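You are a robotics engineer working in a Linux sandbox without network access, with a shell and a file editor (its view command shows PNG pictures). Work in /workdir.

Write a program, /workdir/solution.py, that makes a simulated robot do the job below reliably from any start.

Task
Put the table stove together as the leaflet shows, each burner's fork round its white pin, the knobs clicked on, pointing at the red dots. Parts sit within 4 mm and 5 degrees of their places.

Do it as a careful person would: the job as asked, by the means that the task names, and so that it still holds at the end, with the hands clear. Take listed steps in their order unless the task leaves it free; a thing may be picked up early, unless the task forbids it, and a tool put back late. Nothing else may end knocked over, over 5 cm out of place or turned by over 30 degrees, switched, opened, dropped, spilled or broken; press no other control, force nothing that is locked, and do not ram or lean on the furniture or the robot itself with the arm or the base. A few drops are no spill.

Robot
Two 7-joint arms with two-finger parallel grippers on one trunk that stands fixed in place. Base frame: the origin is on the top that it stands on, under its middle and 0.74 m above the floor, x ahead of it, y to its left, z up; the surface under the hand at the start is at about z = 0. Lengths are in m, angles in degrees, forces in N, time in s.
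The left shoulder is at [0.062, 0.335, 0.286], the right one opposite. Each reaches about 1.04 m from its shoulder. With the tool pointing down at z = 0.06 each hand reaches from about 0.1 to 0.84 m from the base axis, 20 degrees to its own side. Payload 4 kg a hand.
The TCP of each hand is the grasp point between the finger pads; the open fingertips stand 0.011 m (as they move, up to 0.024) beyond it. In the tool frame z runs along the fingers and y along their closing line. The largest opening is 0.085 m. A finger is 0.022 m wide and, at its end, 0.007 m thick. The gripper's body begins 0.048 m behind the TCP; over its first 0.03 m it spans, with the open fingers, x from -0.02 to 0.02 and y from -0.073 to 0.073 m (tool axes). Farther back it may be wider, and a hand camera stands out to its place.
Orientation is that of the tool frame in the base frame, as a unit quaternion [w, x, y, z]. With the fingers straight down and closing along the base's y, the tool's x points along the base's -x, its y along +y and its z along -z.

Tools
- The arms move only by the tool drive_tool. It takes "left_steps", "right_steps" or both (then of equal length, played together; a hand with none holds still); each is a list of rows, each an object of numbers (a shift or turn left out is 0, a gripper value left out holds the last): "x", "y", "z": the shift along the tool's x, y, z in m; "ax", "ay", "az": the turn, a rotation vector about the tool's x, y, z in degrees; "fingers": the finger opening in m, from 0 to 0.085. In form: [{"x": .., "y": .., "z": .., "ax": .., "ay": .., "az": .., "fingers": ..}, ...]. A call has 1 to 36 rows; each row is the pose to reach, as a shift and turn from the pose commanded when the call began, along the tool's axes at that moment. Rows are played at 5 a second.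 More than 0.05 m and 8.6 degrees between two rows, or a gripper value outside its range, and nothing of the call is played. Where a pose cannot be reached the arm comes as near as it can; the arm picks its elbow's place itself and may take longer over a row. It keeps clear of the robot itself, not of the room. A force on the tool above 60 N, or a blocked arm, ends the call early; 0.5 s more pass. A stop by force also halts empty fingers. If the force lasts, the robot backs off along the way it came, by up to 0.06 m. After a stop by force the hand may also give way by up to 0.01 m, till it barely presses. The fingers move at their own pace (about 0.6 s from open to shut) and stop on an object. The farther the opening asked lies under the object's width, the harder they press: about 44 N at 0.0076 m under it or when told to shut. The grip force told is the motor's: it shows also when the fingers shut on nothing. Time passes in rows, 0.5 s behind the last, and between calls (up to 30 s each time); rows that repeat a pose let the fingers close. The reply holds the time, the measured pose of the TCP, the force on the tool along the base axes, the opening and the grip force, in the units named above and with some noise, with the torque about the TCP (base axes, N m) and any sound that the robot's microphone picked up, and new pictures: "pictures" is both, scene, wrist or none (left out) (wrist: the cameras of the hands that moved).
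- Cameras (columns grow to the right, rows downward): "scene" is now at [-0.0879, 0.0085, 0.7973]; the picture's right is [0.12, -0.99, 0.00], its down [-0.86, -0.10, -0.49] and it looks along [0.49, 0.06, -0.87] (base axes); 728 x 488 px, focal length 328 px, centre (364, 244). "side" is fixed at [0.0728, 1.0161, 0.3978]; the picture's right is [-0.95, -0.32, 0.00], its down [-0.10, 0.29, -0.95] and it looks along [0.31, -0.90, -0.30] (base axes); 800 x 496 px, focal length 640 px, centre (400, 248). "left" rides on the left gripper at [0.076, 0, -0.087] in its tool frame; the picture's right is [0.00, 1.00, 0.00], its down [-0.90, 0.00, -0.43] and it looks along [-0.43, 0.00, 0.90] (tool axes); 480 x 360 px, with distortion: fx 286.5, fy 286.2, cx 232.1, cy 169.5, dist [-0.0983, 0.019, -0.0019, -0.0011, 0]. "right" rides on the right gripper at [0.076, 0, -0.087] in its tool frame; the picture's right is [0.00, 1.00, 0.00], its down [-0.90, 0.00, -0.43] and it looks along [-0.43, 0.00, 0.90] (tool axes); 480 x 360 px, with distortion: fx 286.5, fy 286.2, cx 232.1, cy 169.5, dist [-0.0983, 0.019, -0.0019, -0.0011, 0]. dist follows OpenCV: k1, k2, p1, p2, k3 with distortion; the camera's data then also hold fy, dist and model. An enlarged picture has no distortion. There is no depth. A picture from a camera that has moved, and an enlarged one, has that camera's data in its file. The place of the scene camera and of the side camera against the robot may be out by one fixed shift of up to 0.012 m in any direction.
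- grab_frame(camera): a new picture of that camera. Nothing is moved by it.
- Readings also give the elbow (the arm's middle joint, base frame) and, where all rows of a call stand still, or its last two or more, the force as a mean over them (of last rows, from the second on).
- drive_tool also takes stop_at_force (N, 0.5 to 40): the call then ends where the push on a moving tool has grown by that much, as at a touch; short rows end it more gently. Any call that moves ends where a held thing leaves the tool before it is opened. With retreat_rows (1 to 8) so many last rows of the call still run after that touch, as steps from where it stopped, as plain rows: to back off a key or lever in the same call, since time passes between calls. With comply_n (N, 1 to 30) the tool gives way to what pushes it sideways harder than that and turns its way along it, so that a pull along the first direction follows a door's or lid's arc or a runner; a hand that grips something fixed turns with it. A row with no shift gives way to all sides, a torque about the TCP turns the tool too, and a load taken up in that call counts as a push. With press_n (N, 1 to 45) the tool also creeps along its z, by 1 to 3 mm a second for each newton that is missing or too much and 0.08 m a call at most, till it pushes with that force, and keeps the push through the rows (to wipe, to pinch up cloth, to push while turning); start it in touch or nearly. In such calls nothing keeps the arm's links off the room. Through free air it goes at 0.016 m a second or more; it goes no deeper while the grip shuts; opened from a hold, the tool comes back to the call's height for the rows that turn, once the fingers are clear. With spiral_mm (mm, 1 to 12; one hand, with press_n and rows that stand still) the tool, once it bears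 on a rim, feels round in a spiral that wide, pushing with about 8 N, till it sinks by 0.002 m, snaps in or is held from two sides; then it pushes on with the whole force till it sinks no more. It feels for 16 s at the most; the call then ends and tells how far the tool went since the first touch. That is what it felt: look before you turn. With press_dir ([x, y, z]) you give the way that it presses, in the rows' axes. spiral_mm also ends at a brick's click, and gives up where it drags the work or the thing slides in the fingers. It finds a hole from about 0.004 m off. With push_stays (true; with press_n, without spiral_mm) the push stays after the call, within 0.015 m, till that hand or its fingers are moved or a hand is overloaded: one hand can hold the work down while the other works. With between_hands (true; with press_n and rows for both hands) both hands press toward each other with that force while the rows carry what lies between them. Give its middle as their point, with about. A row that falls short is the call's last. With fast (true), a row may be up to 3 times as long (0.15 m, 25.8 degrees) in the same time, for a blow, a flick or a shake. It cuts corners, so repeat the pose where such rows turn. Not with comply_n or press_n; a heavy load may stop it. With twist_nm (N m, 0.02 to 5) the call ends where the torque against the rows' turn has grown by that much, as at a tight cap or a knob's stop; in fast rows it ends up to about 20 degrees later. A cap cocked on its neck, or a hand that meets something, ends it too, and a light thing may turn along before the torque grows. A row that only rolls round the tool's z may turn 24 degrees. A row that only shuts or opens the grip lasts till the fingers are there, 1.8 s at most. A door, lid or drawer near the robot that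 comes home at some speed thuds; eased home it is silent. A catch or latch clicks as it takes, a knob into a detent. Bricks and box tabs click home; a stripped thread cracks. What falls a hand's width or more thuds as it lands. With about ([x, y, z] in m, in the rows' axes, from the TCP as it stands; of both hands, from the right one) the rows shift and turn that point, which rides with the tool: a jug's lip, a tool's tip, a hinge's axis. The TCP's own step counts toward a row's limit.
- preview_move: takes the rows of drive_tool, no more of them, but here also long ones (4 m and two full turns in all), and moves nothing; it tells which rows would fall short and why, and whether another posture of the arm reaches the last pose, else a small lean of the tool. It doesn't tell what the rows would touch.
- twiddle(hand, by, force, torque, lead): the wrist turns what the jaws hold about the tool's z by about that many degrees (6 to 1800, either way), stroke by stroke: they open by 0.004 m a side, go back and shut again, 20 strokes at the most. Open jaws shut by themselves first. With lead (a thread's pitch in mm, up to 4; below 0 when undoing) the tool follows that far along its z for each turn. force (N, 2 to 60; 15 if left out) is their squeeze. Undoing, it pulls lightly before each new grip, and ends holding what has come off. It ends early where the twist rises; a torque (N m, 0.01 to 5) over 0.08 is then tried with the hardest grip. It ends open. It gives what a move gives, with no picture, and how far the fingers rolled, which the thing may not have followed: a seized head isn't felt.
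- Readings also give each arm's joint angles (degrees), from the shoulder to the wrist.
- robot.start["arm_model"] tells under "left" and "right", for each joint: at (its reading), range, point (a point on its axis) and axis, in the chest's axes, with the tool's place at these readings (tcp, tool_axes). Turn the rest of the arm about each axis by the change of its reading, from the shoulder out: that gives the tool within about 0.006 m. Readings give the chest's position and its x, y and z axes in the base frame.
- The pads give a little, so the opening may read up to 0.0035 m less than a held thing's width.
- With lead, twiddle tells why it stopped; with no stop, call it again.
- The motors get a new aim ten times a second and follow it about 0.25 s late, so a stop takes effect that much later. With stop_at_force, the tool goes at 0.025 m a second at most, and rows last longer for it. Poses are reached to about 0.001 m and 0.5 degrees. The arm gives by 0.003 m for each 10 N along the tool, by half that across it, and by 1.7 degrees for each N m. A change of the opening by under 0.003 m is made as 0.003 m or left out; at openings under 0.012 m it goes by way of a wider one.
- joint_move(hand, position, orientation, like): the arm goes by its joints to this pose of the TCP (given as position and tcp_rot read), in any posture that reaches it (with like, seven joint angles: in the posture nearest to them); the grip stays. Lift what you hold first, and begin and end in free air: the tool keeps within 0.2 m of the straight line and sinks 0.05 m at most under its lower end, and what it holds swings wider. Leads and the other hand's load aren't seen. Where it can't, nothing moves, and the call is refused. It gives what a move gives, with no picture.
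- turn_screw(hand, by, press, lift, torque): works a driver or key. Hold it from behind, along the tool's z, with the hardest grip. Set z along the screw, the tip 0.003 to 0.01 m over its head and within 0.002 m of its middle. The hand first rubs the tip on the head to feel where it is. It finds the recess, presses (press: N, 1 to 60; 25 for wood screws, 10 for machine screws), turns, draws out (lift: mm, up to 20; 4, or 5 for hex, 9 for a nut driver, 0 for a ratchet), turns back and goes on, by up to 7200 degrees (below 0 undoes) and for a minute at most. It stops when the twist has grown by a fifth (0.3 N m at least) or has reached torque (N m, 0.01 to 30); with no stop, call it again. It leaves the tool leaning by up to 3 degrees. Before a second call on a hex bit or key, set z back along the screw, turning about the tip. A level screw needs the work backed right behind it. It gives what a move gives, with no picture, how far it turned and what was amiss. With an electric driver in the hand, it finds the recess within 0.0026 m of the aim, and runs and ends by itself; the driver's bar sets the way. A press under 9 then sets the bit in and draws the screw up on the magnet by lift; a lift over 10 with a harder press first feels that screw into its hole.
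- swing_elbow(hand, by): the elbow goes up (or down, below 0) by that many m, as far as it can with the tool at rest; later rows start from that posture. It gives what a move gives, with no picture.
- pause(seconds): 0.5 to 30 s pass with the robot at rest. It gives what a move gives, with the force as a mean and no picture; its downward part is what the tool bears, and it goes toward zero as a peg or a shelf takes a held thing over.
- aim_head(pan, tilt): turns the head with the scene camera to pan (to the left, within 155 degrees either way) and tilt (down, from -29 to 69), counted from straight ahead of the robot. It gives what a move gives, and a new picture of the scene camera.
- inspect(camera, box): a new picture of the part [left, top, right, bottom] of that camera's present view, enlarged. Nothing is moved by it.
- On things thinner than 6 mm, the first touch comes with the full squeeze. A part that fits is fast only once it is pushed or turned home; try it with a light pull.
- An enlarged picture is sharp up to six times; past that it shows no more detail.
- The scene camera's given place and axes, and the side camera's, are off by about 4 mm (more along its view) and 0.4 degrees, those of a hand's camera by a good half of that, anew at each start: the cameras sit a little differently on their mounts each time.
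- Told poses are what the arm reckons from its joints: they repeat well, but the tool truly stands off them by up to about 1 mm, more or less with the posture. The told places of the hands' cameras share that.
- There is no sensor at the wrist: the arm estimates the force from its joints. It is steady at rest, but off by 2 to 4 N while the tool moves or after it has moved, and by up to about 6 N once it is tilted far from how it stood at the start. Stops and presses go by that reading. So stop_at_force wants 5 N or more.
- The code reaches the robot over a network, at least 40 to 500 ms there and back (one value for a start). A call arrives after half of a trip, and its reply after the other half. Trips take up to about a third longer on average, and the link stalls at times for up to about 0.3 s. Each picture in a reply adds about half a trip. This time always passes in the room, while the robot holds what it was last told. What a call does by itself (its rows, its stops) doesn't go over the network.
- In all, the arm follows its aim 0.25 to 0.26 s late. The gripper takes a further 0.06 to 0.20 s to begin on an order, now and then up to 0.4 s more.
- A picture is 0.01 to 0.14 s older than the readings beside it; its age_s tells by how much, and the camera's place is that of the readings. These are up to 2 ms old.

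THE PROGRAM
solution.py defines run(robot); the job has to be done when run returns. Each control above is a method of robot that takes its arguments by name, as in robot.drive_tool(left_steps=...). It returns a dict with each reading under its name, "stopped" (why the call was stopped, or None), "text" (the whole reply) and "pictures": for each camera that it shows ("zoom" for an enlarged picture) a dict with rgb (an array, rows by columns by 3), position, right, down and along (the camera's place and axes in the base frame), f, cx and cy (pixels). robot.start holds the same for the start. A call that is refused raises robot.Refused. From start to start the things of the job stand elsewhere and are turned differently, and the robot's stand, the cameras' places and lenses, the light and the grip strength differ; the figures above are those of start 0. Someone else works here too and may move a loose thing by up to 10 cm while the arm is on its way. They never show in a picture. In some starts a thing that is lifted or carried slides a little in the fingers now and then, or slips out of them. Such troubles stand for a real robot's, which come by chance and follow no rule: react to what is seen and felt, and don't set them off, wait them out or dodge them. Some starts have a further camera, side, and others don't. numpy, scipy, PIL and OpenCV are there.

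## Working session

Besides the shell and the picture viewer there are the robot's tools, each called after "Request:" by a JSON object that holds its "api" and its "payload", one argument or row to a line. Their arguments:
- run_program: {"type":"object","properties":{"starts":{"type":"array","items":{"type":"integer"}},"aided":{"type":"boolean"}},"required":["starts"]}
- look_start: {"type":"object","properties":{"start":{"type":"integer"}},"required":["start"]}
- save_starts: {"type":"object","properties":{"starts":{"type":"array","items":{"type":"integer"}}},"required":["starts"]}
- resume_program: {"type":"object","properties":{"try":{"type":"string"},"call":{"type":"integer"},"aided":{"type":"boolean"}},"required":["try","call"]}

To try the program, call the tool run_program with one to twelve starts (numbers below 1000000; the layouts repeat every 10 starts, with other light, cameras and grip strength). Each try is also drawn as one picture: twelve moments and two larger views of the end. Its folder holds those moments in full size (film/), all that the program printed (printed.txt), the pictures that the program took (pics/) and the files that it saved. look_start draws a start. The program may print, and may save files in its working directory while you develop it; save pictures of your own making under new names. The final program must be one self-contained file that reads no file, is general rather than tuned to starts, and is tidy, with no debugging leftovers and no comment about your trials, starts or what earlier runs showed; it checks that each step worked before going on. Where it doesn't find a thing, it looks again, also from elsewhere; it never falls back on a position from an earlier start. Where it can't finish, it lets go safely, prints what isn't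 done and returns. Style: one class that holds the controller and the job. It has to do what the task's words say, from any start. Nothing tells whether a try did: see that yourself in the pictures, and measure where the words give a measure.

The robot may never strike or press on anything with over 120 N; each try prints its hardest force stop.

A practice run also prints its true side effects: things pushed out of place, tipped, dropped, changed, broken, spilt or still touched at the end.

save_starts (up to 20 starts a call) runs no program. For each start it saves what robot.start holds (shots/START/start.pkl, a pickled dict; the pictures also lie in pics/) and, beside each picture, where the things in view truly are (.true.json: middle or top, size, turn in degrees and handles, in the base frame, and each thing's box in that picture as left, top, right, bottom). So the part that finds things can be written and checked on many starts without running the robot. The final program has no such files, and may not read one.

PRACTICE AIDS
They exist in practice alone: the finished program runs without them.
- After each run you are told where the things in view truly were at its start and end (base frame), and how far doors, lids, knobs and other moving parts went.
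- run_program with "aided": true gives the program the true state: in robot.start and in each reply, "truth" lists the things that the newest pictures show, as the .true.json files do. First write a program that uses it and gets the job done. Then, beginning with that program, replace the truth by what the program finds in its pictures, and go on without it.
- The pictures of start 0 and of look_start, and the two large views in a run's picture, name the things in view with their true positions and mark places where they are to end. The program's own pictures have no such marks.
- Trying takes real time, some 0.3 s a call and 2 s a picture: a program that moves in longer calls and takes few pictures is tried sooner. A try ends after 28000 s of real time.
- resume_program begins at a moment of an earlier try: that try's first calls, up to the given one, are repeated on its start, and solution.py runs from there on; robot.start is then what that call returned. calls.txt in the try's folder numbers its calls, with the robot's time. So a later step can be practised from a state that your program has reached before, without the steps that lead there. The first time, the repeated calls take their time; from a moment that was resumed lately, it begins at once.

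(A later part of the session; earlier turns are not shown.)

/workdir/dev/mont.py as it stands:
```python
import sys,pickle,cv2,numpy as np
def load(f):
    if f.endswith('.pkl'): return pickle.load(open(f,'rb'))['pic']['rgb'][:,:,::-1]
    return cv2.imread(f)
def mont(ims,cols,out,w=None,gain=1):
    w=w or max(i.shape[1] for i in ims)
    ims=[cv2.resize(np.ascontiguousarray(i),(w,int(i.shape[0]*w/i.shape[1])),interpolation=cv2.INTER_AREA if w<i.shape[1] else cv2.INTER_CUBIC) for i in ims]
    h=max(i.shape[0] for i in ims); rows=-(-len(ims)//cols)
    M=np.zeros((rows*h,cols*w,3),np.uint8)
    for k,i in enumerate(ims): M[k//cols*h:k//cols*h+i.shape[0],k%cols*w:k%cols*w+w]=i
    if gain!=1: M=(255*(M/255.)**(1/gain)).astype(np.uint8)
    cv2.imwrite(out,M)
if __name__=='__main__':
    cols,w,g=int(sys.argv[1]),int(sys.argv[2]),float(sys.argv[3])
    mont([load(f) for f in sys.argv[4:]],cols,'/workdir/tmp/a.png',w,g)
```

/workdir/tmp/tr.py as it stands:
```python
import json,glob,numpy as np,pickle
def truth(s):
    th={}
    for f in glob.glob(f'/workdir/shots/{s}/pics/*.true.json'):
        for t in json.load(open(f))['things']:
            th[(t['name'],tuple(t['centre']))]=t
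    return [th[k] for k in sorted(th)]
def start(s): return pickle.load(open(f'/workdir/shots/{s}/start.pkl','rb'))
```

View /workdir/start0/pics/000_scene.png

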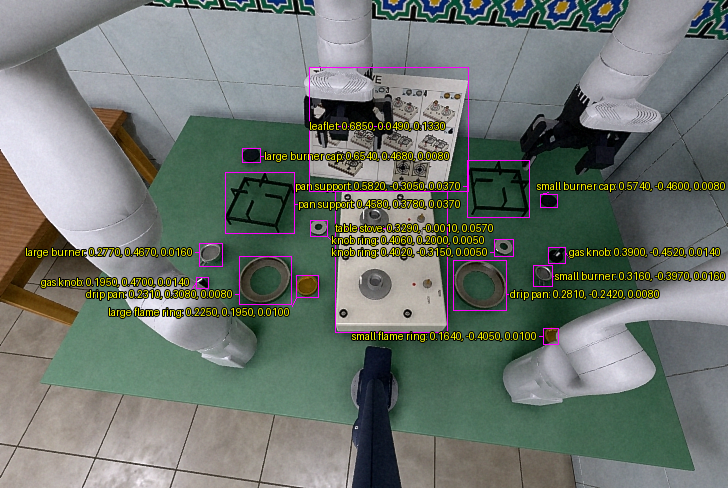

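```bash
cd /workdir; python3 -c "
import sys; sys.path.insert(0,'tmp')
from tr import *
for t in truth(0): print({k:v for k,v in t.items() if k!='box'})
s=start(0); print(s.keys()); print({k:{a:(b if a!='rgb' else b.shape) for a,b in v.items()} for k,v in s['pictures'].items()})
for i in range(10):
    print(i,[(t['name'].replace('large ','L').replace('small ','S').replace('burner','b').replace('flame ring','fr')[:8],round(t['centre'][0],2),round(t['centre'][1],2)) for t in truth(i)])
    s=start(i); print('   ',s['left_position'],s['right_position'],s['left_joint angles'],s['right_joint angles'],s['pictures']['scene']['position'],s['pictures']['scene']['f'],s['pictures']['left']['f'], list(s['pictures']))
"; ls runs/007_start0 runs/006_start0 runs/005_start0 runs/004_start0 runs/003_start6; cat dev/e1.py
```

```text
{'name': 'drip pan', 'centre': [0.231, 0.308, 0.008], 'size': [0.13, 0.13, 0.016], 'yaw': -85.0, 'tilt': 0, 'foot_top_z': [0.0, 0.016]}
{'name': 'drip pan', 'centre': [0.281, -0.242, 0.008], 'size': [0.13, 0.13, 0.016], 'yaw': -83.0, 'tilt': 0, 'foot_top_z': [0.0, 0.016]}
{'name': 'gas knob', 'centre': [0.195, 0.47, 0.014], 'size': [0.036, 0.036, 0.027], 'yaw': -130.0, 'tilt': 0, 'foot_top_z': [0.0, 0.027]}
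{'name': 'gas knob', 'centre': [0.39, -0.452, 0.014], 'size': [0.036, 0.036, 0.027], 'yaw': 48.0, 'tilt': 0, 'foot_top_z': [0.0, 0.027]}
{'name': 'knob ring', 'centre': [0.402, -0.315, 0.005], 'size': [0.048, 0.048, 0.009], 'yaw': -83.0, 'tilt': 0, 'foot_top_z': [0.0, 0.009]}
{'name': 'knob ring', 'centre': [0.406, 0.2, 0.005], 'size': [0.048, 0.048, 0.009], 'yaw': -119.0, 'tilt': 0, 'foot_top_z': [0.0, 0.009]}
{'name': 'large burner', 'centre': [0.277, 0.467, 0.016], 'size': [0.054, 0.065, 0.031], 'yaw': 70.0, 'tilt': 0, 'foot_top_z': [0.0, 0.031]}
{'name': 'large burner cap', 'centre': [0.654, 0.468, 0.008], 'size': [0.056, 0.056, 0.016], 'yaw': 35.0, 'tilt': 0, 'foot_top_z': [0.0, 0.016]}
{'name': 'large flame ring', 'centre': [0.225, 0.195, 0.01], 'size': [0.054, 0.054, 0.019], 'yaw': 0.0, 'tilt': 0, 'foot_top_z': [0.0, 0.019]}
{'name': 'leaflet', 'centre': [0.685, 0.049, 0.133], 'size': [0.42, 0.193, 0.265], 'yaw': -92.0, 'tilt': 0, 'foot_top_z': [0.0, 0.265]}
{'name': 'pan support', 'centre': [0.458, 0.378, 0.037], 'size': [0.151, 0.151, 0.074], 'yaw': -94.0, 'tilt': 0, 'foot_top_z': [0.0, 0.074]}
{'name': 'pan support', 'centre': [0.582, -0.305, 0.037], 'size': [0.151, 0.151, 0.074], 'yaw': 3.0, 'tilt': 0, 'foot_top_z': [0.0, 0.074]}
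{'name': 'small burner', 'centre': [0.316, -0.397, 0.016], 'size': [0.042, 0.053, 0.031], 'yaw': 77.0, 'tilt': 0, 'foot_top_z': [0.0, 0.031]}
{'name': 'small burner cap', 'centre': [0.574, -0.46, 0.008], 'size': [0.044, 0.044, 0.016], 'yaw': -75.0, 'tilt': 0, 'foot_top_z': [0.0, 0.016]}
{'name': 'small flame ring', 'centre': [0.164, -0.405, 0.01], 'size': [0.042, 0.042, 0.019], 'yaw': -90.0, 'tilt': 0, 'foot_top_z': [0.0, 0.019]}
{'name': 'table stove', 'centre': [0.329, -0.001, 0.057], 'size': [0.398, 0.25, 0.113], 'yaw': 6.0, 'tilt': 0, 'foot_top_z': [0.0, 0.113]}
dict_keys(['stopped', 'text', 't', 'left_position', 'left_tcp_rot', 'left_contact_force', 'left_moment', 'left_grip_width', 'left_grip_force', 'left_joint angles', 'left_elbow', 'right_position', 'right_tcp_rot', 'right_contact_force', 'right_moment', 'right_grip_width', 'right_grip_force', 'right_joint angles', 'right_elbow', 'chest position', 'chest axes', 'head pan, tilt', 'pictures', 'arm_model'])
{'scene': {'position': array([-0.0879,  0.0085,  0.7973]), 'right': array([ 0.1172, -0.9931,  0.    ]), 'down': array([-0.8642, -0.102 , -0.4928]), 'along': array([ 0.4894,  0.0578, -0.8702]), 'f': 328.2, 'cx': 364.0, 'cy': 244.0, 'age_s': 0.049, 'rgb': (488, 728, 3)}, 'right': {'position': array([ 0.2931, -0.2759,  0.4403]), 'right': array([7.e-04, 1.e+00, 1.e-04]), 'down': array([ 9.015e-01, -7.000e-04,  4.328e-01]), 'along': array([ 4.328e-01, -1.000e-04, -9.015e-01]), 'f': 286.5, 'cx': 232.1, 'cy': 169.5, 'fy': 286.2, 'dist': array([-0.0983,  0.019 , -0.0019, -0.0011,  0.    ]), 'model': 'radial', 'age_s': 0.031, 'rgb': (360, 480, 3)}, 'left': {'position': array([0.29  , 0.0888, 0.4577]), 'right': array([ 0.0012,  1.    , -0.    ]), 'down': array([ 0.9022, -0.0011,  0.4314]), 'along': array([ 4.314e-01, -5.000e-04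, -9.022e-01]), 'f': 286.5, 'cx': 232.1, 'cy': 169.5, 'fy': 286.2, 'dist': array([-0.0983,  0.019 , -0.0019, -0.0011,  0.    ]), 'model': 'radial', 'age_s': 0.023, 'rgb': (360, 480, 3)}, 'side': {'position': array([0.0728, 1.0161, 0.3978]), 'right': array([-0.9462, -0.3237,  0.    ]), 'down': array([-0.0984,  0.2876, -0.9527]), 'along': array([ 0.3084, -0.9014, -0.3039]), 'f': 640.0, 'cx': 400.0, 'cy': 248.0, 'age_s': 0.092, 'rgb': (496, 800, 3)}}
0 [('drip pan', 0.23, 0.31), ('drip pan', 0.28, -0.24), ('gas knob', 0.2, 0.47), ('gas knob', 0.39, -0.45), ('knob rin', 0.4, -0.32), ('knob rin', 0.41, 0.2), ('Lb', 0.28, 0.47), ('Lb cap', 0.65, 0.47), ('Lfr', 0.23, 0.2), ('leaflet', 0.69, 0.05), ('pan supp', 0.46, 0.38), ('pan supp', 0.58, -0.3), ('Sb', 0.32, -0.4), ('Sb cap', 0.57, -0.46), ('Sfr', 0.16, -0.41), ('table st', 0.33, -0.0)]
    [0.3652, 0.0893, 0.3708] [0.3688, -0.2751, 0.3536] [24.6, 11.1, -16.9, 82.8, 3.2, 86.5, 138.6] [116.4, -30.2, 70.9, 99.2, 28.5, 91.3, 132.5] [-0.0879  0.0085  0.7973] 328.2 286.5 ['scene', 'right', 'left', 'side']
1 [('drip pan', 0.17, -0.58), ('drip pan', 0.29, 0.06), ('gas knob', 0.29, 0.22), ('gas knob', 0.31, -0.74), ('knob rin', 0.39, 0.34), ('knob rin', 0.65, -0.7), ('Lb', 0.19, 0.19), ('Lb cap', 0.28, 0.34), ('Lfr', 0.38, 0.25), ('leaflet', 0.7, -0.2), ('pan supp', 0.48, 0.08), ('pan supp', 0.5, -0.6), ('Sb', 0.3, -0.59), ('Sb cap', 0.47, -0.79), ('Sfr', 0.22, -0.72), ('table st', 0.35, -0.27)]
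    [0.5414, -0.0471, 0.3073] [0.1679, -0.6626, 0.3492] [33.3, 46.3, -15.1, 37.8, 11.0, 96.9, 137.4] [-56.2, 5.0, 17.8, 93.6, -1.6, 81.6, -105.8] [-0.0906 -0.0243  0.7981] 346.5 286.5 ['scene', 'right', 'left', 'side']
2 [('drip pan', 0.2, -0.29), ('drip pan', 0.22, 0.31), ('gas knob', 0.32, -0.41), ('gas knob', 0.44, 0.55), ('knob rin', 0.65, -0.47), ('knob rin', 0.65, 0.54), ('Lb', 0.21, 0.49), ('Lb cap', 0.64, 0.35), ('Lfr', 0.46, 0.39), ('leaflet', 0.7, -0.03), ('pan supp', 0.48, 0.19), ('pan supp', 0.49, -0.3), ('Sb', 0.13, -0.44), ('Sb cap', 0.41, -0.43), ('Sfr', 0.42, -0.5), ('table st', 0.32, -0.05)]
    [0.3627, 0.1003, 0.3601] [0.4255, -0.1741, 0.3448] [20.0, 10.3, -20.9, 86.0, 3.7, 84.4, 139.1] [-11.0, 16.8, -46.0, 85.0, 12.1, 83.3, 144.8] [-0.0949  0.0074  0.7912] 366.8 286.5 ['scene', 'right', 'left', 'side']
3 [('drip pan', 0.2, 0.03), ('drip pan', 0.29, -0.55), ('gas knob', 0.23, -0.72), ('gas knob', 0.3, 0.33), ('knob rin', 0.35, 0.05), ('knob rin', 0.51, -0.72), ('Lb', 0.22, 0.16), ('Lb cap', 0.17, 0.3), ('Lfr', 0.41, 0.34), ('leaflet', 0.71, -0.35), ('pan supp', 0.45, -0.56), ('pan supp', 0.5, 0.04), ('Sb', 0.1, -0.59), ('Sb cap', 0.36, -0.78), ('Sfr', 0.16, -0.39), ('table st', 0.36, -0.26)]
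    [0.541, -0.056, 0.2943] [0.4366, -0.6128, 0.3022] [39.3, 46.1, 2.0, 39.1, -1.4, 94.8, 141.9] [-20.7, 23.5, 25.3, 79.3, -10.0, 79.4, -134.1] [-0.0901 -0.0183  0.7969] 327.8 286.5 ['scene', 'right', 'left', 'side']
4 [('drip pan', 0.22, -0.26), ('drip pan', 0.26, 0.34), ('gas knob', 0.18, -0.5), ('gas knob', 0.21, 0.56), ('knob rin', 0.44, 0.64), ('knob rin', 0.61, -0.42), ('Lb', 0.15, 0.48), ('Lb cap', 0.29, 0.48), ('Lfr', 0.57, 0.56), ('leaflet', 0.68, -0.01), ('pan supp', 0.47, -0.31), ('pan supp', 0.47, 0.36), ('Sb', 0.25, -0.4), ('Sb cap', 0.62, -0.32), ('Sfr', 0.55, -0.5), ('table st', 0.33, 0.04)]
    [0.3973, 0.2314, 0.2951] [0.4524, -0.0812, 0.3456] [-7.3, 8.8, -27.1, 100.3, 4.2, 71.8, 159.3] [21.0, 22.2, -17.7, 72.7, 6.7, 86.0, 142.1] [-0.0995 -0.0049  0.7876] 271.7 286.5 ['scene', 'right', 'left', 'side']
5 [('drip pan', 0.21, 0.32), ('drip pan', 0.29, -0.23), ('gas knob', 0.25, 0.53), ('gas knob', 0.33, -0.48), ('knob rin', 0.2, -0.46), ('knob rin', 0.59, 0.6), ('Lb', 0.11, 0.52), ('Lb cap', 0.65, 0.42), ('Lfr', 0.37, 0.5), ('leaflet', 0.68, 0.08), ('pan supp', 0.47, 0.34), ('pan supp', 0.53, -0.29), ('Sb', 0.2, -0.37), ('Sb cap', 0.48, -0.46), ('Sfr', 0.38, -0.39), ('table st', 0.3, 0.04)]
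    [0.3764, 0.2628, 0.3368] [0.3608, -0.1065, 0.3748] [122.5, -33.9, 72.4, 100.5, 32.0, 90.7, 127.0] [16.3, 9.7, -24.6, 84.3, 4.1, 86.9, 139.2] [-0.0877  0.0104  0.7977] 373.8 286.5 ['scene', 'right', 'left', 'side']
6 [('drip pan', 0.2, 0.03), ('drip pan', 0.25, -0.57), ('gas knob', 0.15, 0.2), ('gas knob', 0.25, -0.72), ('knob rin', 0.34, 0.18), ('knob rin', 0.56, -0.79), ('Lb', 0.04, 0.13), ('Lb cap', 0.29, 0.28), ('Lfr', 0.06, -0.12), ('leaflet', 0.61, -0.27), ('pan supp', 0.53, -0.65), ('pan supp', 0.59, 0.15), ('Sb', 0.13, -0.7), ('Sb cap', 0.23, -0.83), ('Sfr', 0.37, -0.84), ('table st', 0.32, -0.28)]
    [0.46, -0.0021, 0.3818] [0.4154, -0.47, 0.2862] [35.4, 30.0, -8.7, 52.9, 4.4, 97.3, 137.6] [22.9, 15.9, 57.7, 98.8, -14.0, 73.0, -142.1] [-0.0977 -0.0299  0.7941] 355.2 286.5 ['scene', 'right', 'left', 'side']
7 [('drip pan', 0.06, -0.6), ('drip pan', 0.19, 0.04), ('gas knob', 0.17, 0.19), ('gas knob', 0.27, -0.84), ('knob rin', 0.44, 0.18), ('knob rin', 0.45, -0.88), ('Lb', 0.1, 0.18), ('Lb cap', 0.37, 0.26), ('Lfr', 0.61, 0.12), ('leaflet', 0.63, -0.3), ('pan supp', 0.39, 0.02), ('pan supp', 0.42, -0.62), ('Sb', 0.26, -0.74), ('Sb cap', 0.48, -0.79), ('Sfr', 0.26, -0.59), ('table st', 0.25, -0.3)]
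    [0.4593, -0.0096, 0.3716] [0.1664, -0.6623, 0.3658] [34.5, 30.8, -11.9, 53.8, 6.1, 95.9, 136.0] [-46.3, 4.6, 28.9, 91.3, -2.2, 84.6, -104.6] [-0.0979 -0.0268  0.7929] 330.9 286.5 ['scene', 'right', 'left', 'side']
8 [('drip pan', 0.1, 0.17), ('drip pan', 0.38, -0.37), ('gas knob', 0.24, -0.55), ('gas knob', 0.26, 0.43), ('knob rin', 0.28, 0.35), ('knob rin', 0.53, -0.6), ('Lb', 0.17, 0.44), ('Lb cap', 0.47, 0.42), ('Lfr', 0.38, 0.54), ('leaflet', 0.71, -0.01), ('pan supp', 0.49, 0.28), ('pan supp', 0.61, -0.38), ('Sb', 0.14, -0.52), ('Sb cap', 0.39, -0.57), ('Sfr', 0.18, -0.38), ('table st', 0.35, -0.07)]
    [0.4392, 0.136, 0.2857] [0.4046, -0.2183, 0.3698] [2.2, 20.9, -34.9, 88.8, 12.3, 74.1, 141.3] [-36.4, 19.3, -75.0, 86.3, 18.7, 88.6, 141.8] [-0.0893 -0.004   0.7957] 296.7 286.5 ['scene', 'right', 'left', 'side']
9 [('drip pan', 0.04, -0.5), ('drip pan', 0.19, 0.07), ('gas knob', 0.12, -0.83), ('gas knob', 0.22, 0.37), ('knob rin', 0.39, 0.28), ('knob rin', 0.5, -0.52), ('Lb', 0.03, 0.2), ('Lb cap', 0.53, 0.1), ('Lfr', 0.25, 0.23), ('leaflet', 0.58, -0.23), ('pan supp', 0.35, -0.54), ('pan supp', 0.38, 0.09), ('Sb', 0.02, -0.73), ('Sb cap', 0.26, -0.7), ('Sfr', 0.45, -0.67), ('table st', 0.29, -0.24)]
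    [0.4585, -0.0307, 0.3802] [0.4585, -0.5236, 0.2808] [43.1, 32.8, 2.5, 48.0, -1.4, 99.4, 138.8] [0.7, 22.0, 38.8, 88.3, -14.1, 74.7, -140.3] [-0.1021 -0.0229  0.7888] 369.2 286.5 ['scene', 'right', 'left', 'side']
runs/003_start6:
calls.txt
film
film.png
pics
printed.txt
solution.py

runs/004_start0:
calls.txt
film
film.png
pics
printed.txt
shaft_side.pkl
shaft_top.pkl
side0.pkl
side1.pkl
side2.pkl
side3.pkl
side4.pkl
sock_side.pkl
sock_top.pkl
solution.py
top0.pkl
top1.pkl
top2.pkl
top3.pkl
top4.pkl

runs/005_start0:
calls.txt
film
film.png
p_drip_pan0.pkl
p_drip_pan1.pkl
p_gas_knob0.pkl
p_gas_knob1.pkl
p_knob_ring0.pkl
p_knob_ring1.pkl
p_large_burner0.pkl
p_large_burner1.pkl
p_large_burner_cap0.pkl
p_large_burner_cap1.pkl
p_large_flame_ring0.pkl
p_large_flame_ring1.pkl
p_pan_support0.pkl
p_pan_support1.pkl
pics
printed.txt
s_drip_panL.pkl
s_drip_panR.pkl
s_gas_knobL.pkl
s_gas_knobR.pkl
s_knob_ringL.pkl
s_knob_ringR.pkl
s_large_burnerL.pkl
s_large_burner_capL.pkl
s_large_flame_ringL.pkl
s_pan_supportL.pkl
s_pan_supportR.pkl
s_small_burnerR.pkl
s_small_burner_capR.pkl
s_small_flame_ringR.pkl
s_sockL.pkl
s_sockS.pkl
s_table_stoveR.pkl
solution.py
v0.pkl
v0a.pkl
v0b.pkl
v1.pkl
v1a.pkl
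v1b.pkl
v2.pkl
v2a.pkl
v2b.pkl
v3.pkl
v3a.pkl
v3b.pkl
v4.pkl
v4a.pkl
v4b.pkl
v5.pkl
v5a.pkl
v5b.pkl
v6.pkl
v6a.pkl
v6b.pkl
v7.pkl
v7a.pkl
v7b.pkl
v8.pkl
v8a.pkl
v8b.pkl

runs/006_start0:
calls.txt
film
film.png
p_drip_pan1.pkl
p_gas_knob1.pkl
p_knob_ring0.pkl
p_knob_ring1.pkl
p_large_burner1.pkl
p_large_burner_cap0.pkl
p_large_burner_cap1.pkl
p_large_flame_ring1.pkl
p_pan_support0.pkl
p_pan_support1.pkl
pics
printed.txt
solution.py
v0.pkl
v0a.pkl
v0b.pkl
v1.pkl
v1a.pkl
v1b.pkl
v2.pkl
v2a.pkl
v2b.pkl
v3.pkl
v3a.pkl
v3b.pkl
v4.pkl
v4a.pkl
v4b.pkl
v5.pkl
v5a.pkl
v5b.pkl
v6.pkl
v6a.pkl
v6b.pkl
v7.pkl
v7a.pkl
v7b.pkl

runs/007_start0:
calls.txt
drip pan_0.pkl
drip pan_1.pkl
drip pan_2.pkl
film
film.png
gas knob_0.pkl
gas knob_1.pkl
gas knob_2.pkl
knob ring_0.pkl
knob ring_1.pkl
knob ring_2.pkl
large burner cap_0.pkl
large burner cap_1.pkl
large burner cap_2.pkl
large burner_0.pkl
large burner_1.pkl
large burner_2.pkl
large flame ring_0.pkl
large flame ring_1.pkl
large flame ring_2.pkl
pan support_0.pkl
pan support_1.pkl
pan support_2.pkl
pics
printed.txt
solution.py
def run(robot):
    import os; print(os.getcwd(), os.listdir('.'), os.cpu_count())
    b=B(robot)
    print(robot.start.get('truth') and robot.start['truth'][:2] if isinstance(robot.start.get('truth'),list) else robot.start.get('truth'))
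    r=b.go('right',[.35,-.45,.35],tool(0)); print(r['text']); print(r.keys())
    for p,R in (([.16,-.39,.02],tool(0)),([.16,-.39,.02],tool(-30,25)),([.16,-.39,.02],tool(-30,-25)),([.5,-.3,.1],tool(170)),([.5,-.3,.1],tool(-170)),([.3,.42,.02],tool(60))):
        t=time.time()
        r=robot.preview_move(right_steps=b.rows('right',p,R,9,999)); print(time.time()-t,r)
    h='left'
    # stove, left burner at approx
    y=np.radians(6);S=lambda a,c,z:np.array([.329,-.001,0])+Rz(6)@np.array([a,c,z])
    b.go(h,*b.campose(S(-.01,0,.065),.36,0,25.5)); b.keep('top0',h,robot.grab_frame(camera=h)['pictures'][h])
    for i,(a,c) in enumerate([(-.1,.05),(.08,.05),(-.1,-.07),(.08,-.07)]): b.zoom(h,S(a,c,.065),2,f'top{i+1}')
    b.go(h,*b.campose(S(-.097,.04,.08),.2,0,25.5)); b.zoom(h,S(-.097,.04,.08),2.5,'sock_top')
    b.go(h,*b.campose(S(-.097,-.085,.08),.2,0,25.5)); b.zoom(h,S(-.097,-.085,.08),6,'shaft_top')
    b.go(h,*b.campose(S(-.097,-.085,.08),.25,-30,0))
    b.go(h,*b.campose(S(-.097,-.085,.08),.25,-80,-25)); b.zoom(h,S(-.097,-.085,.08),6,'shaft_side'); b.zoom(h,S(-.097,.04,.08),2,'sock_side')
    b.go(h,[.35,.1,.3],tool(0))
    for i,bx in enumerate([[330,200,450,280],[450,200,570,280],[300,380,450,470],[440,310,540,380],[60,340,160,410]]):
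        b.keep(f'side{i}','side',robot.inspect(camera='side',box=bx)['pictures']['zoom'])
```

```bash
cd /workdir; python3 dev/mont.py 6 330 1.3 runs/007_start0/*.pkl; cp tmp/a.png tmp/b.png; python3 dev/mont.py 5 400 1.3 runs/006_start0/p_*.pkl runs/006_start0/v[0-4].pkl; ls runs/003_start6/pics runs/002_start1/pics; cat runs/003_start6/solution.py | tail -30; cat runs/007_start0/printed.txt | cut -c1-220 | tail -60
```

```text
runs/002_start1/pics:
000_left.json
000_left.png
000_right.json
000_right.png
000_scene.json
000_scene.png
000_side.json
000_side.png

runs/003_start6/pics:
000_left.json
000_left.png
000_right.json
000_right.png
000_scene.json
000_scene.png
000_side.json
000_side.png
001_zoom.json
001_zoom.png
002_zoom.json
002_zoom.png
003_zoom.json
003_zoom.png
004_zoom.json
004_zoom.png
005_zoom.json
005_zoom.png
006_zoom.json
006_zoom.png
007_zoom.json
007_zoom.png
008_zoom.json
008_zoom.png
009_zoom.json
009_zoom.png
010_zoom.json
010_zoom.png
011_zoom.json
011_zoom.png
012_zoom.json
012_zoom.png
import numpy as np, time
def run(robot):
    def z(cam, box):
        t=time.time()
        r=robot.inspect(camera=cam, box=box)
        p=r['pictures']['zoom']
        print(cam, box, p['rgb'].shape, {k:v for k,v in p.items() if k!='rgb'}, time.time()-t)
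        return r
    r=z('scene',[225,15,415,190]); print(r['text']); print(r.keys())
    z('scene',[235,55,335,125])
    z('scene',[315,35,415,105])
    z('scene',[245,95,345,175])
    z('scene',[315,75,415,155])
    z('scene',[280,135,470,290])
    z('scene',[290,170,400,270])
    z('scene',[140,150,230,230])
    z('scene',[140,260,320,420])
    z('scene',[230,360,290,420])
    z('scene',[340,305,400,355])
    z('side',[0,0,800,496])
grip 0.0 0.0047 40.9 [-3.6, 1.1, -1.2]
go left [0.4959 0.3753 0.1269] err [-0.3  0.3 -0.3] [-0.01 -0.23 -0.01] q [-6.3, 29.6, -0.1, 103.7, 0.0, 46.5, 10.2] F [-0.1, -0.2, -4.4] w 0.0047 None t 171.4 0.5
   truth {'name': 'pan support', 'centre': [0.458, 0.378, 0.077], 'size': [0.151, 0.151, 0.074], 'yaw': -94.0, 'tilt': 0, 'foot_top_z': [0.04, 0.115]}
go left [0.4959 0.3753 0.23  ] err [ 0.9 -0.5  0.1] [ 0.36  0.33 -0.01] q [-5.8, 21.9, 0.0, 93.8, 0.3, 64.5, 9.7] F [-0.9, 0.5, -4.3] w 0.0047 None t 173.4 0.6
go left [0.2631 0.0263 0.2259] err [ 0.2 -0.5  0.4] [ 0.1   0.23 -0.06] q [54.5, 13.3, -1.7, 107.3, 0.3, 59.7, -62.5] F [-0.3, 2.6, -4.8] w 0.0047 None t 178.1 1.7
go left [0.2631 0.0263 0.2059] err [ 0.5  0.1 -0.6] [ 0.13 -0.34 -0.06] q [54.7, 14.7, -1.8, 109.9, 0.9, 55.4, -63.2] F [0.4, 2.0, -4.3] w 0.0047 None t 179.1 0.5
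   truth {'name': 'pan support', 'centre': [0.225, 0.022, 0.156], 'size': [0.151, 0.151, 0.074], 'yaw': -84.0, 'tilt': 0, 'foot_top_z': [0.119, 0.193]}
go left [0.2631 0.0263 0.1809] err [-0.8  0.5 -0.1] [0.   0.   0.06] q [56.5, 16.6, 0.6, 112.5, -0.3, 50.9, -62.0] F [-0.7, -0.6, -3.5] w 0.0047 None t 181.3 0.5
go left [0.2631 0.0263 0.1529] err [-0.1  0.3  3.9] [0.   0.   0.06] q [56.4, 19.1, 0.5, 114.6, -0.3, 46.3, -62.0] F [-1.1, 1.2, -3.6] w 0.0047 stopped in row 1 (left hand): the force on the tool changed by as much as wa
    ["left joints allow a turn about the tool's z of: [310.0, -160.0]", "stopped in row 1 (left hand): the force on the tool changed by as much as was asked; the commanded pose now lies on the row's line, as far along as
   dz [-0.14125737  0.27970701  0.85989948]
   truth {'name': 'pan support', 'centre': [0.225, 0.022, 0.107], 'size': [0.151, 0.151, 0.074], 'yaw': -84.0, 'tilt': 0, 'foot_top_z': [0.07, 0.144]}
grip 0.025 0.0248 0.1 [-1.2, 1.2, -0.4]
go left [0.2631 0.0263 0.2359] err [ 0.6 -0.4  0.9] [-0.22 -0.13  0.06] q [56.2, 12.2, 0.3, 106.5, -0.1, 61.1, -62.1] F [0.5, 2.1, -1.2] w 0.0248 None t 186.7 0.3
   truth {'name': 'pan support', 'centre': [0.225, 0.022, 0.107], 'size': [0.151, 0.151, 0.074], 'yaw': -84.0, 'tilt': 0, 'foot_top_z': [0.07, 0.144]}
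===== knob ring
go left [0.2637 0.0259 0.22  ] err [-0.2  0.4 -1.1] [ 0.22  0.13 -0.  ] q [56.1, 13.6, 0.2, 108.3, -0.1, 58.1, -62.1] F [-2.9, 1.8, 0.1] w 0.0248 None t 188.8 0.4
go left [0.4061 0.1992 0.1233] err [-0.3 -0.1 -0.1] [-0.25 -0.07 -0.04] q [20.3, 23.2, 0.0, 116.5, -0.3, 40.2, -0.1] F [-0.4, 0.4, -2.0] w 0.0248 None t 193.0 1.1
grip 0.065 0.0648 0.1 [-0.5, 0.4, -2.1]
go left [0.4061 0.1992 0.0533] err [-0.4  1.1 -0.6] [ 0.27  0.19 -0.04] q [20.7, 32.4, 0.2, 120.1, 0.2, 27.8, -0.6] F [-0.5, 1.1, -1.5] w 0.0648 None t 195.8 0.4
go left [0.4061 0.1992 0.0233] err [ 0.7 -0.3  0.3] [ 0.23 -0.04 -0.04] q [20.8, 36.6, 0.3, 121.0, 0.2, 22.5, -0.8] F [-1.5, 0.0, -1.1] w 0.0648 None t 196.9 0.4
go left [0.4061 0.1992 0.0233] err [-0.2 -0.1  0.4] [-0.27 -0.19 -0.04] q [20.1, 36.4, -0.3, 121.5, -0.1, 21.8, -0.3] F [-0.7, 0.2, -1.2] w 0.0648 None t 198.1 0.4
grip 0.0 0.0472 43.3 [-0.7, 0.1, -1.2]
go left [0.4061 0.1992 0.0633] err [-0.1  0.  -0.2] [ 0.23 -0.04 -0.04] q [20.8, 30.9, 0.1, 119.8, 0.3, 29.3, -0.9] F [-0.6, 1.5, -0.1] w 0.0472 None t 201.7 0.6
   truth {'name': 'knob ring', 'centre': [0.406, 0.199, 0.044], 'size': [0.048, 0.048, 0.009], 'yaw': -119.0, 'tilt': 1, 'foot_top_z': [0.039, 0.049]}
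go left [0.4061 0.1992 0.23  ] err [0.  0.1 0.7] [ 0.02  0.11 -0.04] q [20.0, 13.4, -0.5, 106.2, 0.1, 60.5, -0.6] F [-0.6, -0.3, -2.7] w 0.0472 None t 204.3 0.9
go left [ 0.2388 -0.1001  0.1623] err [-0.5  0.1 -0.5] [-0.25  0.07  0.07] q [66.1, 29.6, -1.7, 95.5, 0.8, 54.7, 15.6] F [-0.9, 2.3, -1.6] w 0.0472 None t 207.4 1.3
go left [ 0.2388 -0.1001  0.1423] err [ 0.8 -0.3  0.1] [0.31 0.18 0.24] q [66.0, 31.5, -1.7, 96.3, 1.1, 52.5, 15.5] F [0.1, 1.0, -0.6] w 0.0472 None t 208.5 0.4
   truth {'name': 'knob ring', 'centre': [0.24, -0.1, 0.123], 'size': [0.048, 0.048, 0.009], 'yaw': 177.0, 'tilt': 1, 'foot_top_z': [0.119, 0.128]}
go left [ 0.2388 -0.1001  0.1173] err [-0.3  0.9  0.2] [-0.08 -0.09 -0.09] q [66.1, 33.3, -1.8, 98.8, 1.5, 47.7, 15.3] F [0.0, 1.6, -1.0] w 0.0472 None t 210.7 0.5
go left [ 0.2388 -0.1001  0.0893] err [ 0.  -0.7  4.5] [-0.08 -0.09 -0.09] q [66.0, 35.7, -1.9, 99.8, 1.7, 44.3, 15.0] F [0.9, 0.4, 1.0] w 0.0472 stopped in row 1 (left hand): the force on the tool changed by as much as 
    ["left joints allow a turn about the tool's z of: [210.0, -230.0]", "stopped in row 1 (left hand): the force on the tool changed by as much as was asked; the commanded pose now lies on the row's line, as far along as
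   dz [ 0.04225788 -0.71442214  1.53191669]
   truth {'name': 'knob ring', 'centre': [0.239, -0.101, 0.075], 'size': [0.048, 0.048, 0.009], 'yaw': 177.0, 'tilt': 0, 'foot_top_z': [0.07, 0.079]}
grip 0.065 0.0648 0.0 [0.4, 0.3, 0.3]
go left [ 0.2388 -0.1001  0.1723] err [-0.2  0.2  0.1] [-0.31 -0.18 -0.09] q [65.4, 28.7, -2.8, 94.7, 1.7, 56.3, 15.1] F [-1.5, 0.2, -1.7] w 0.0648 None t 215.9 0.3
   truth {'name': 'knob ring', 'centre': [0.239, -0.101, 0.075], 'size': [0.048, 0.048, 0.009], 'yaw': 177.0, 'tilt': 0, 'foot_top_z': [0.07, 0.079]}
go left [0.2  0.65 0.35] err [-0.6 -0.1 -0.1] [-0.32  0.06 -0.2 ] q [-63.2, 5.3, 3.9, 93.0, -0.4, 82.0, -2.7] F [0.6, 1.3, -0.6] w 0.0648 None t 223.7 1.7
===== gas knob
go right [ 0.2002 -0.65    0.22  ] err [ 0.6  0.7 -0.1] [0.07 0.09 0.  ] q [-61.5, 11.6, 5.9, 110.9, -1.4, 57.9, -1.9] F [1.5, 0.1, 0.8] w 0.0853 None t 225.5 0.6
go right [ 0.39  -0.452  0.135] err [ 0.3 -0.1 -0.1] [-0.11  0.04  0.06] q [-21.2, 20.2, -1.1, 118.6, 0.7, 41.2, -22.3] F [0.8, -0.3, -0.2] w 0.0853 None t 228.4 0.7
grip 0.03 0.0302 0.1 [0.8, -0.3, -0.2]
go right [ 0.39  -0.452  0.065] err [-1.   0.   0.1] [-0.07  0.15 -0.09] q [-20.9, 29.2, -0.5, 123.1, 0.7, 27.8, -22.2] F [1.5, 0.7, 1.5] w 0.0302 None t 231.3 0.4
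go right [ 0.39  -0.452  0.035] err [ 0.2  0.1 -0.1] [-0.11  0.04 -0.09] q [-20.7, 33.8, -0.3, 124.1, 0.6, 22.2, -22.2] F [1.1, 1.1, 1.9] w 0.0302 None t 232.4 0.3
go right [ 0.39  -0.452  0.035] err [0.3 0.2 0.2] [-0.04 -0.11  0.42] q [-20.7, 33.7, -0.4, 124.2, 0.8, 22.1, -21.9] F [1.3, 1.0, 2.0] w 0.0302 None t 233.5 0.3
grip 0.0 0.0119 43.9 [1.3, 1.0, 2.0]
go right [ 0.39  -0.452  0.075] err [ 0.  -0.2  0.2] [ 0.    0.   -0.09] q [-20.8, 27.8, -0.4, 122.6, 0.4, 29.6, -22.0] F [1.2, 1.2, -2.5] w 0.0119 None t 236.8 0.7
   truth {'name': 'gas knob', 'centre': [0.39, -0.452, 0.054], 'size': [0.036, 0.036, 0.027], 'yaw': 48.0, 'tilt': 0, 'foot_top_z': [0.041, 0.068]}
go right [ 0.39  -0.452  0.23 ] err [-1.  -0.3  0.1] [ 0.24 -0.34  0.06] q [-21.0, 10.8, -0.1, 109.7, -0.4, 59.3, -20.9] F [1.2, 0.9, -2.9] w 0.0119 None t 239.0 0.9
go right [ 0.2388 -0.1001  0.184 ] err [-0.1  0.1 -0.3] [ 0.09 -0.08 -0.09] q [50.2, 7.7, -1.9, 124.1, 0.3, 48.1, -136.2] F [2.4, 0.0, 0.8] w 0.0119 None t 245.8 3.5
go right [ 0.2388 -0.1001  0.164 ] err [-0.4 -0.5 -0.5] [ 0.    0.   -0.09] q [50.2, 10.1, -1.9, 126.2, 0.5, 43.8, -136.3] F [1.5, 0.6, 1.6] w 0.0119 None t 246.8 0.5
   truth {'name': 'gas knob', 'centre': [0.239, -0.101, 0.143], 'size': [0.036, 0.036, 0.027], 'yaw': 6.0, 'tilt': 0, 'foot_top_z': [0.129, 0.156]}
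go right [ 0.2388 -0.1001  0.139 ] err [ 0.2 -0.1  1.3] [0.  0.  0.4] q [50.3, 13.2, -1.9, 128.3, 0.7, 38.6, -136.1] F [0.8, 0.4, 1.0] w 0.0119 None t 249.0 0.6
go right [ 0.2388 -0.1001  0.102 ] err [-0.1  0.5 12.4] [-0.09  0.08 -0.25] q [50.8, 17.0, -1.4, 130.3, 0.7, 32.9, -136.7] F [1.4, 0.3, 0.9] w 0.0119 stopped in row 1 (right hand): the force on the tool changed by as muc
    ["right joints allow a turn about the tool's z of: [100.0, -360.0]", 'heard: snap', "stopped in row 1 (right hand): the force on the tool changed by as much as was asked; the commanded pose now lies on the row's line
   dz [-0.05774212  0.48557786  0.381105  ]
   truth {'name': 'gas knob', 'centre': [0.239, -0.1, 0.093], 'size': [0.036, 0.036, 0.027], 'yaw': 6.0, 'tilt': 0, 'foot_top_z': [0.08, 0.107]}
grip 0.03 0.0302 0.2 [1.2, 0.5, 0.1]
go right [ 0.2388 -0.1001  0.194 ] err [ 0.  -0.2  0.4] [0.   0.   0.24] q [50.4, 6.7, -1.5, 122.8, 0.2, 50.5, -135.6] F [0.8, 2.0, -2.4] w 0.0302 None t 254.6 0.3
   truth {'name': 'gas knob', 'centre': [0.239, -0.1, 0.093], 'size': [0.036, 0.036, 0.027], 'yaw': 6.0, 'tilt': 0, 'foot_top_z': [0.08, 0.107]}
```

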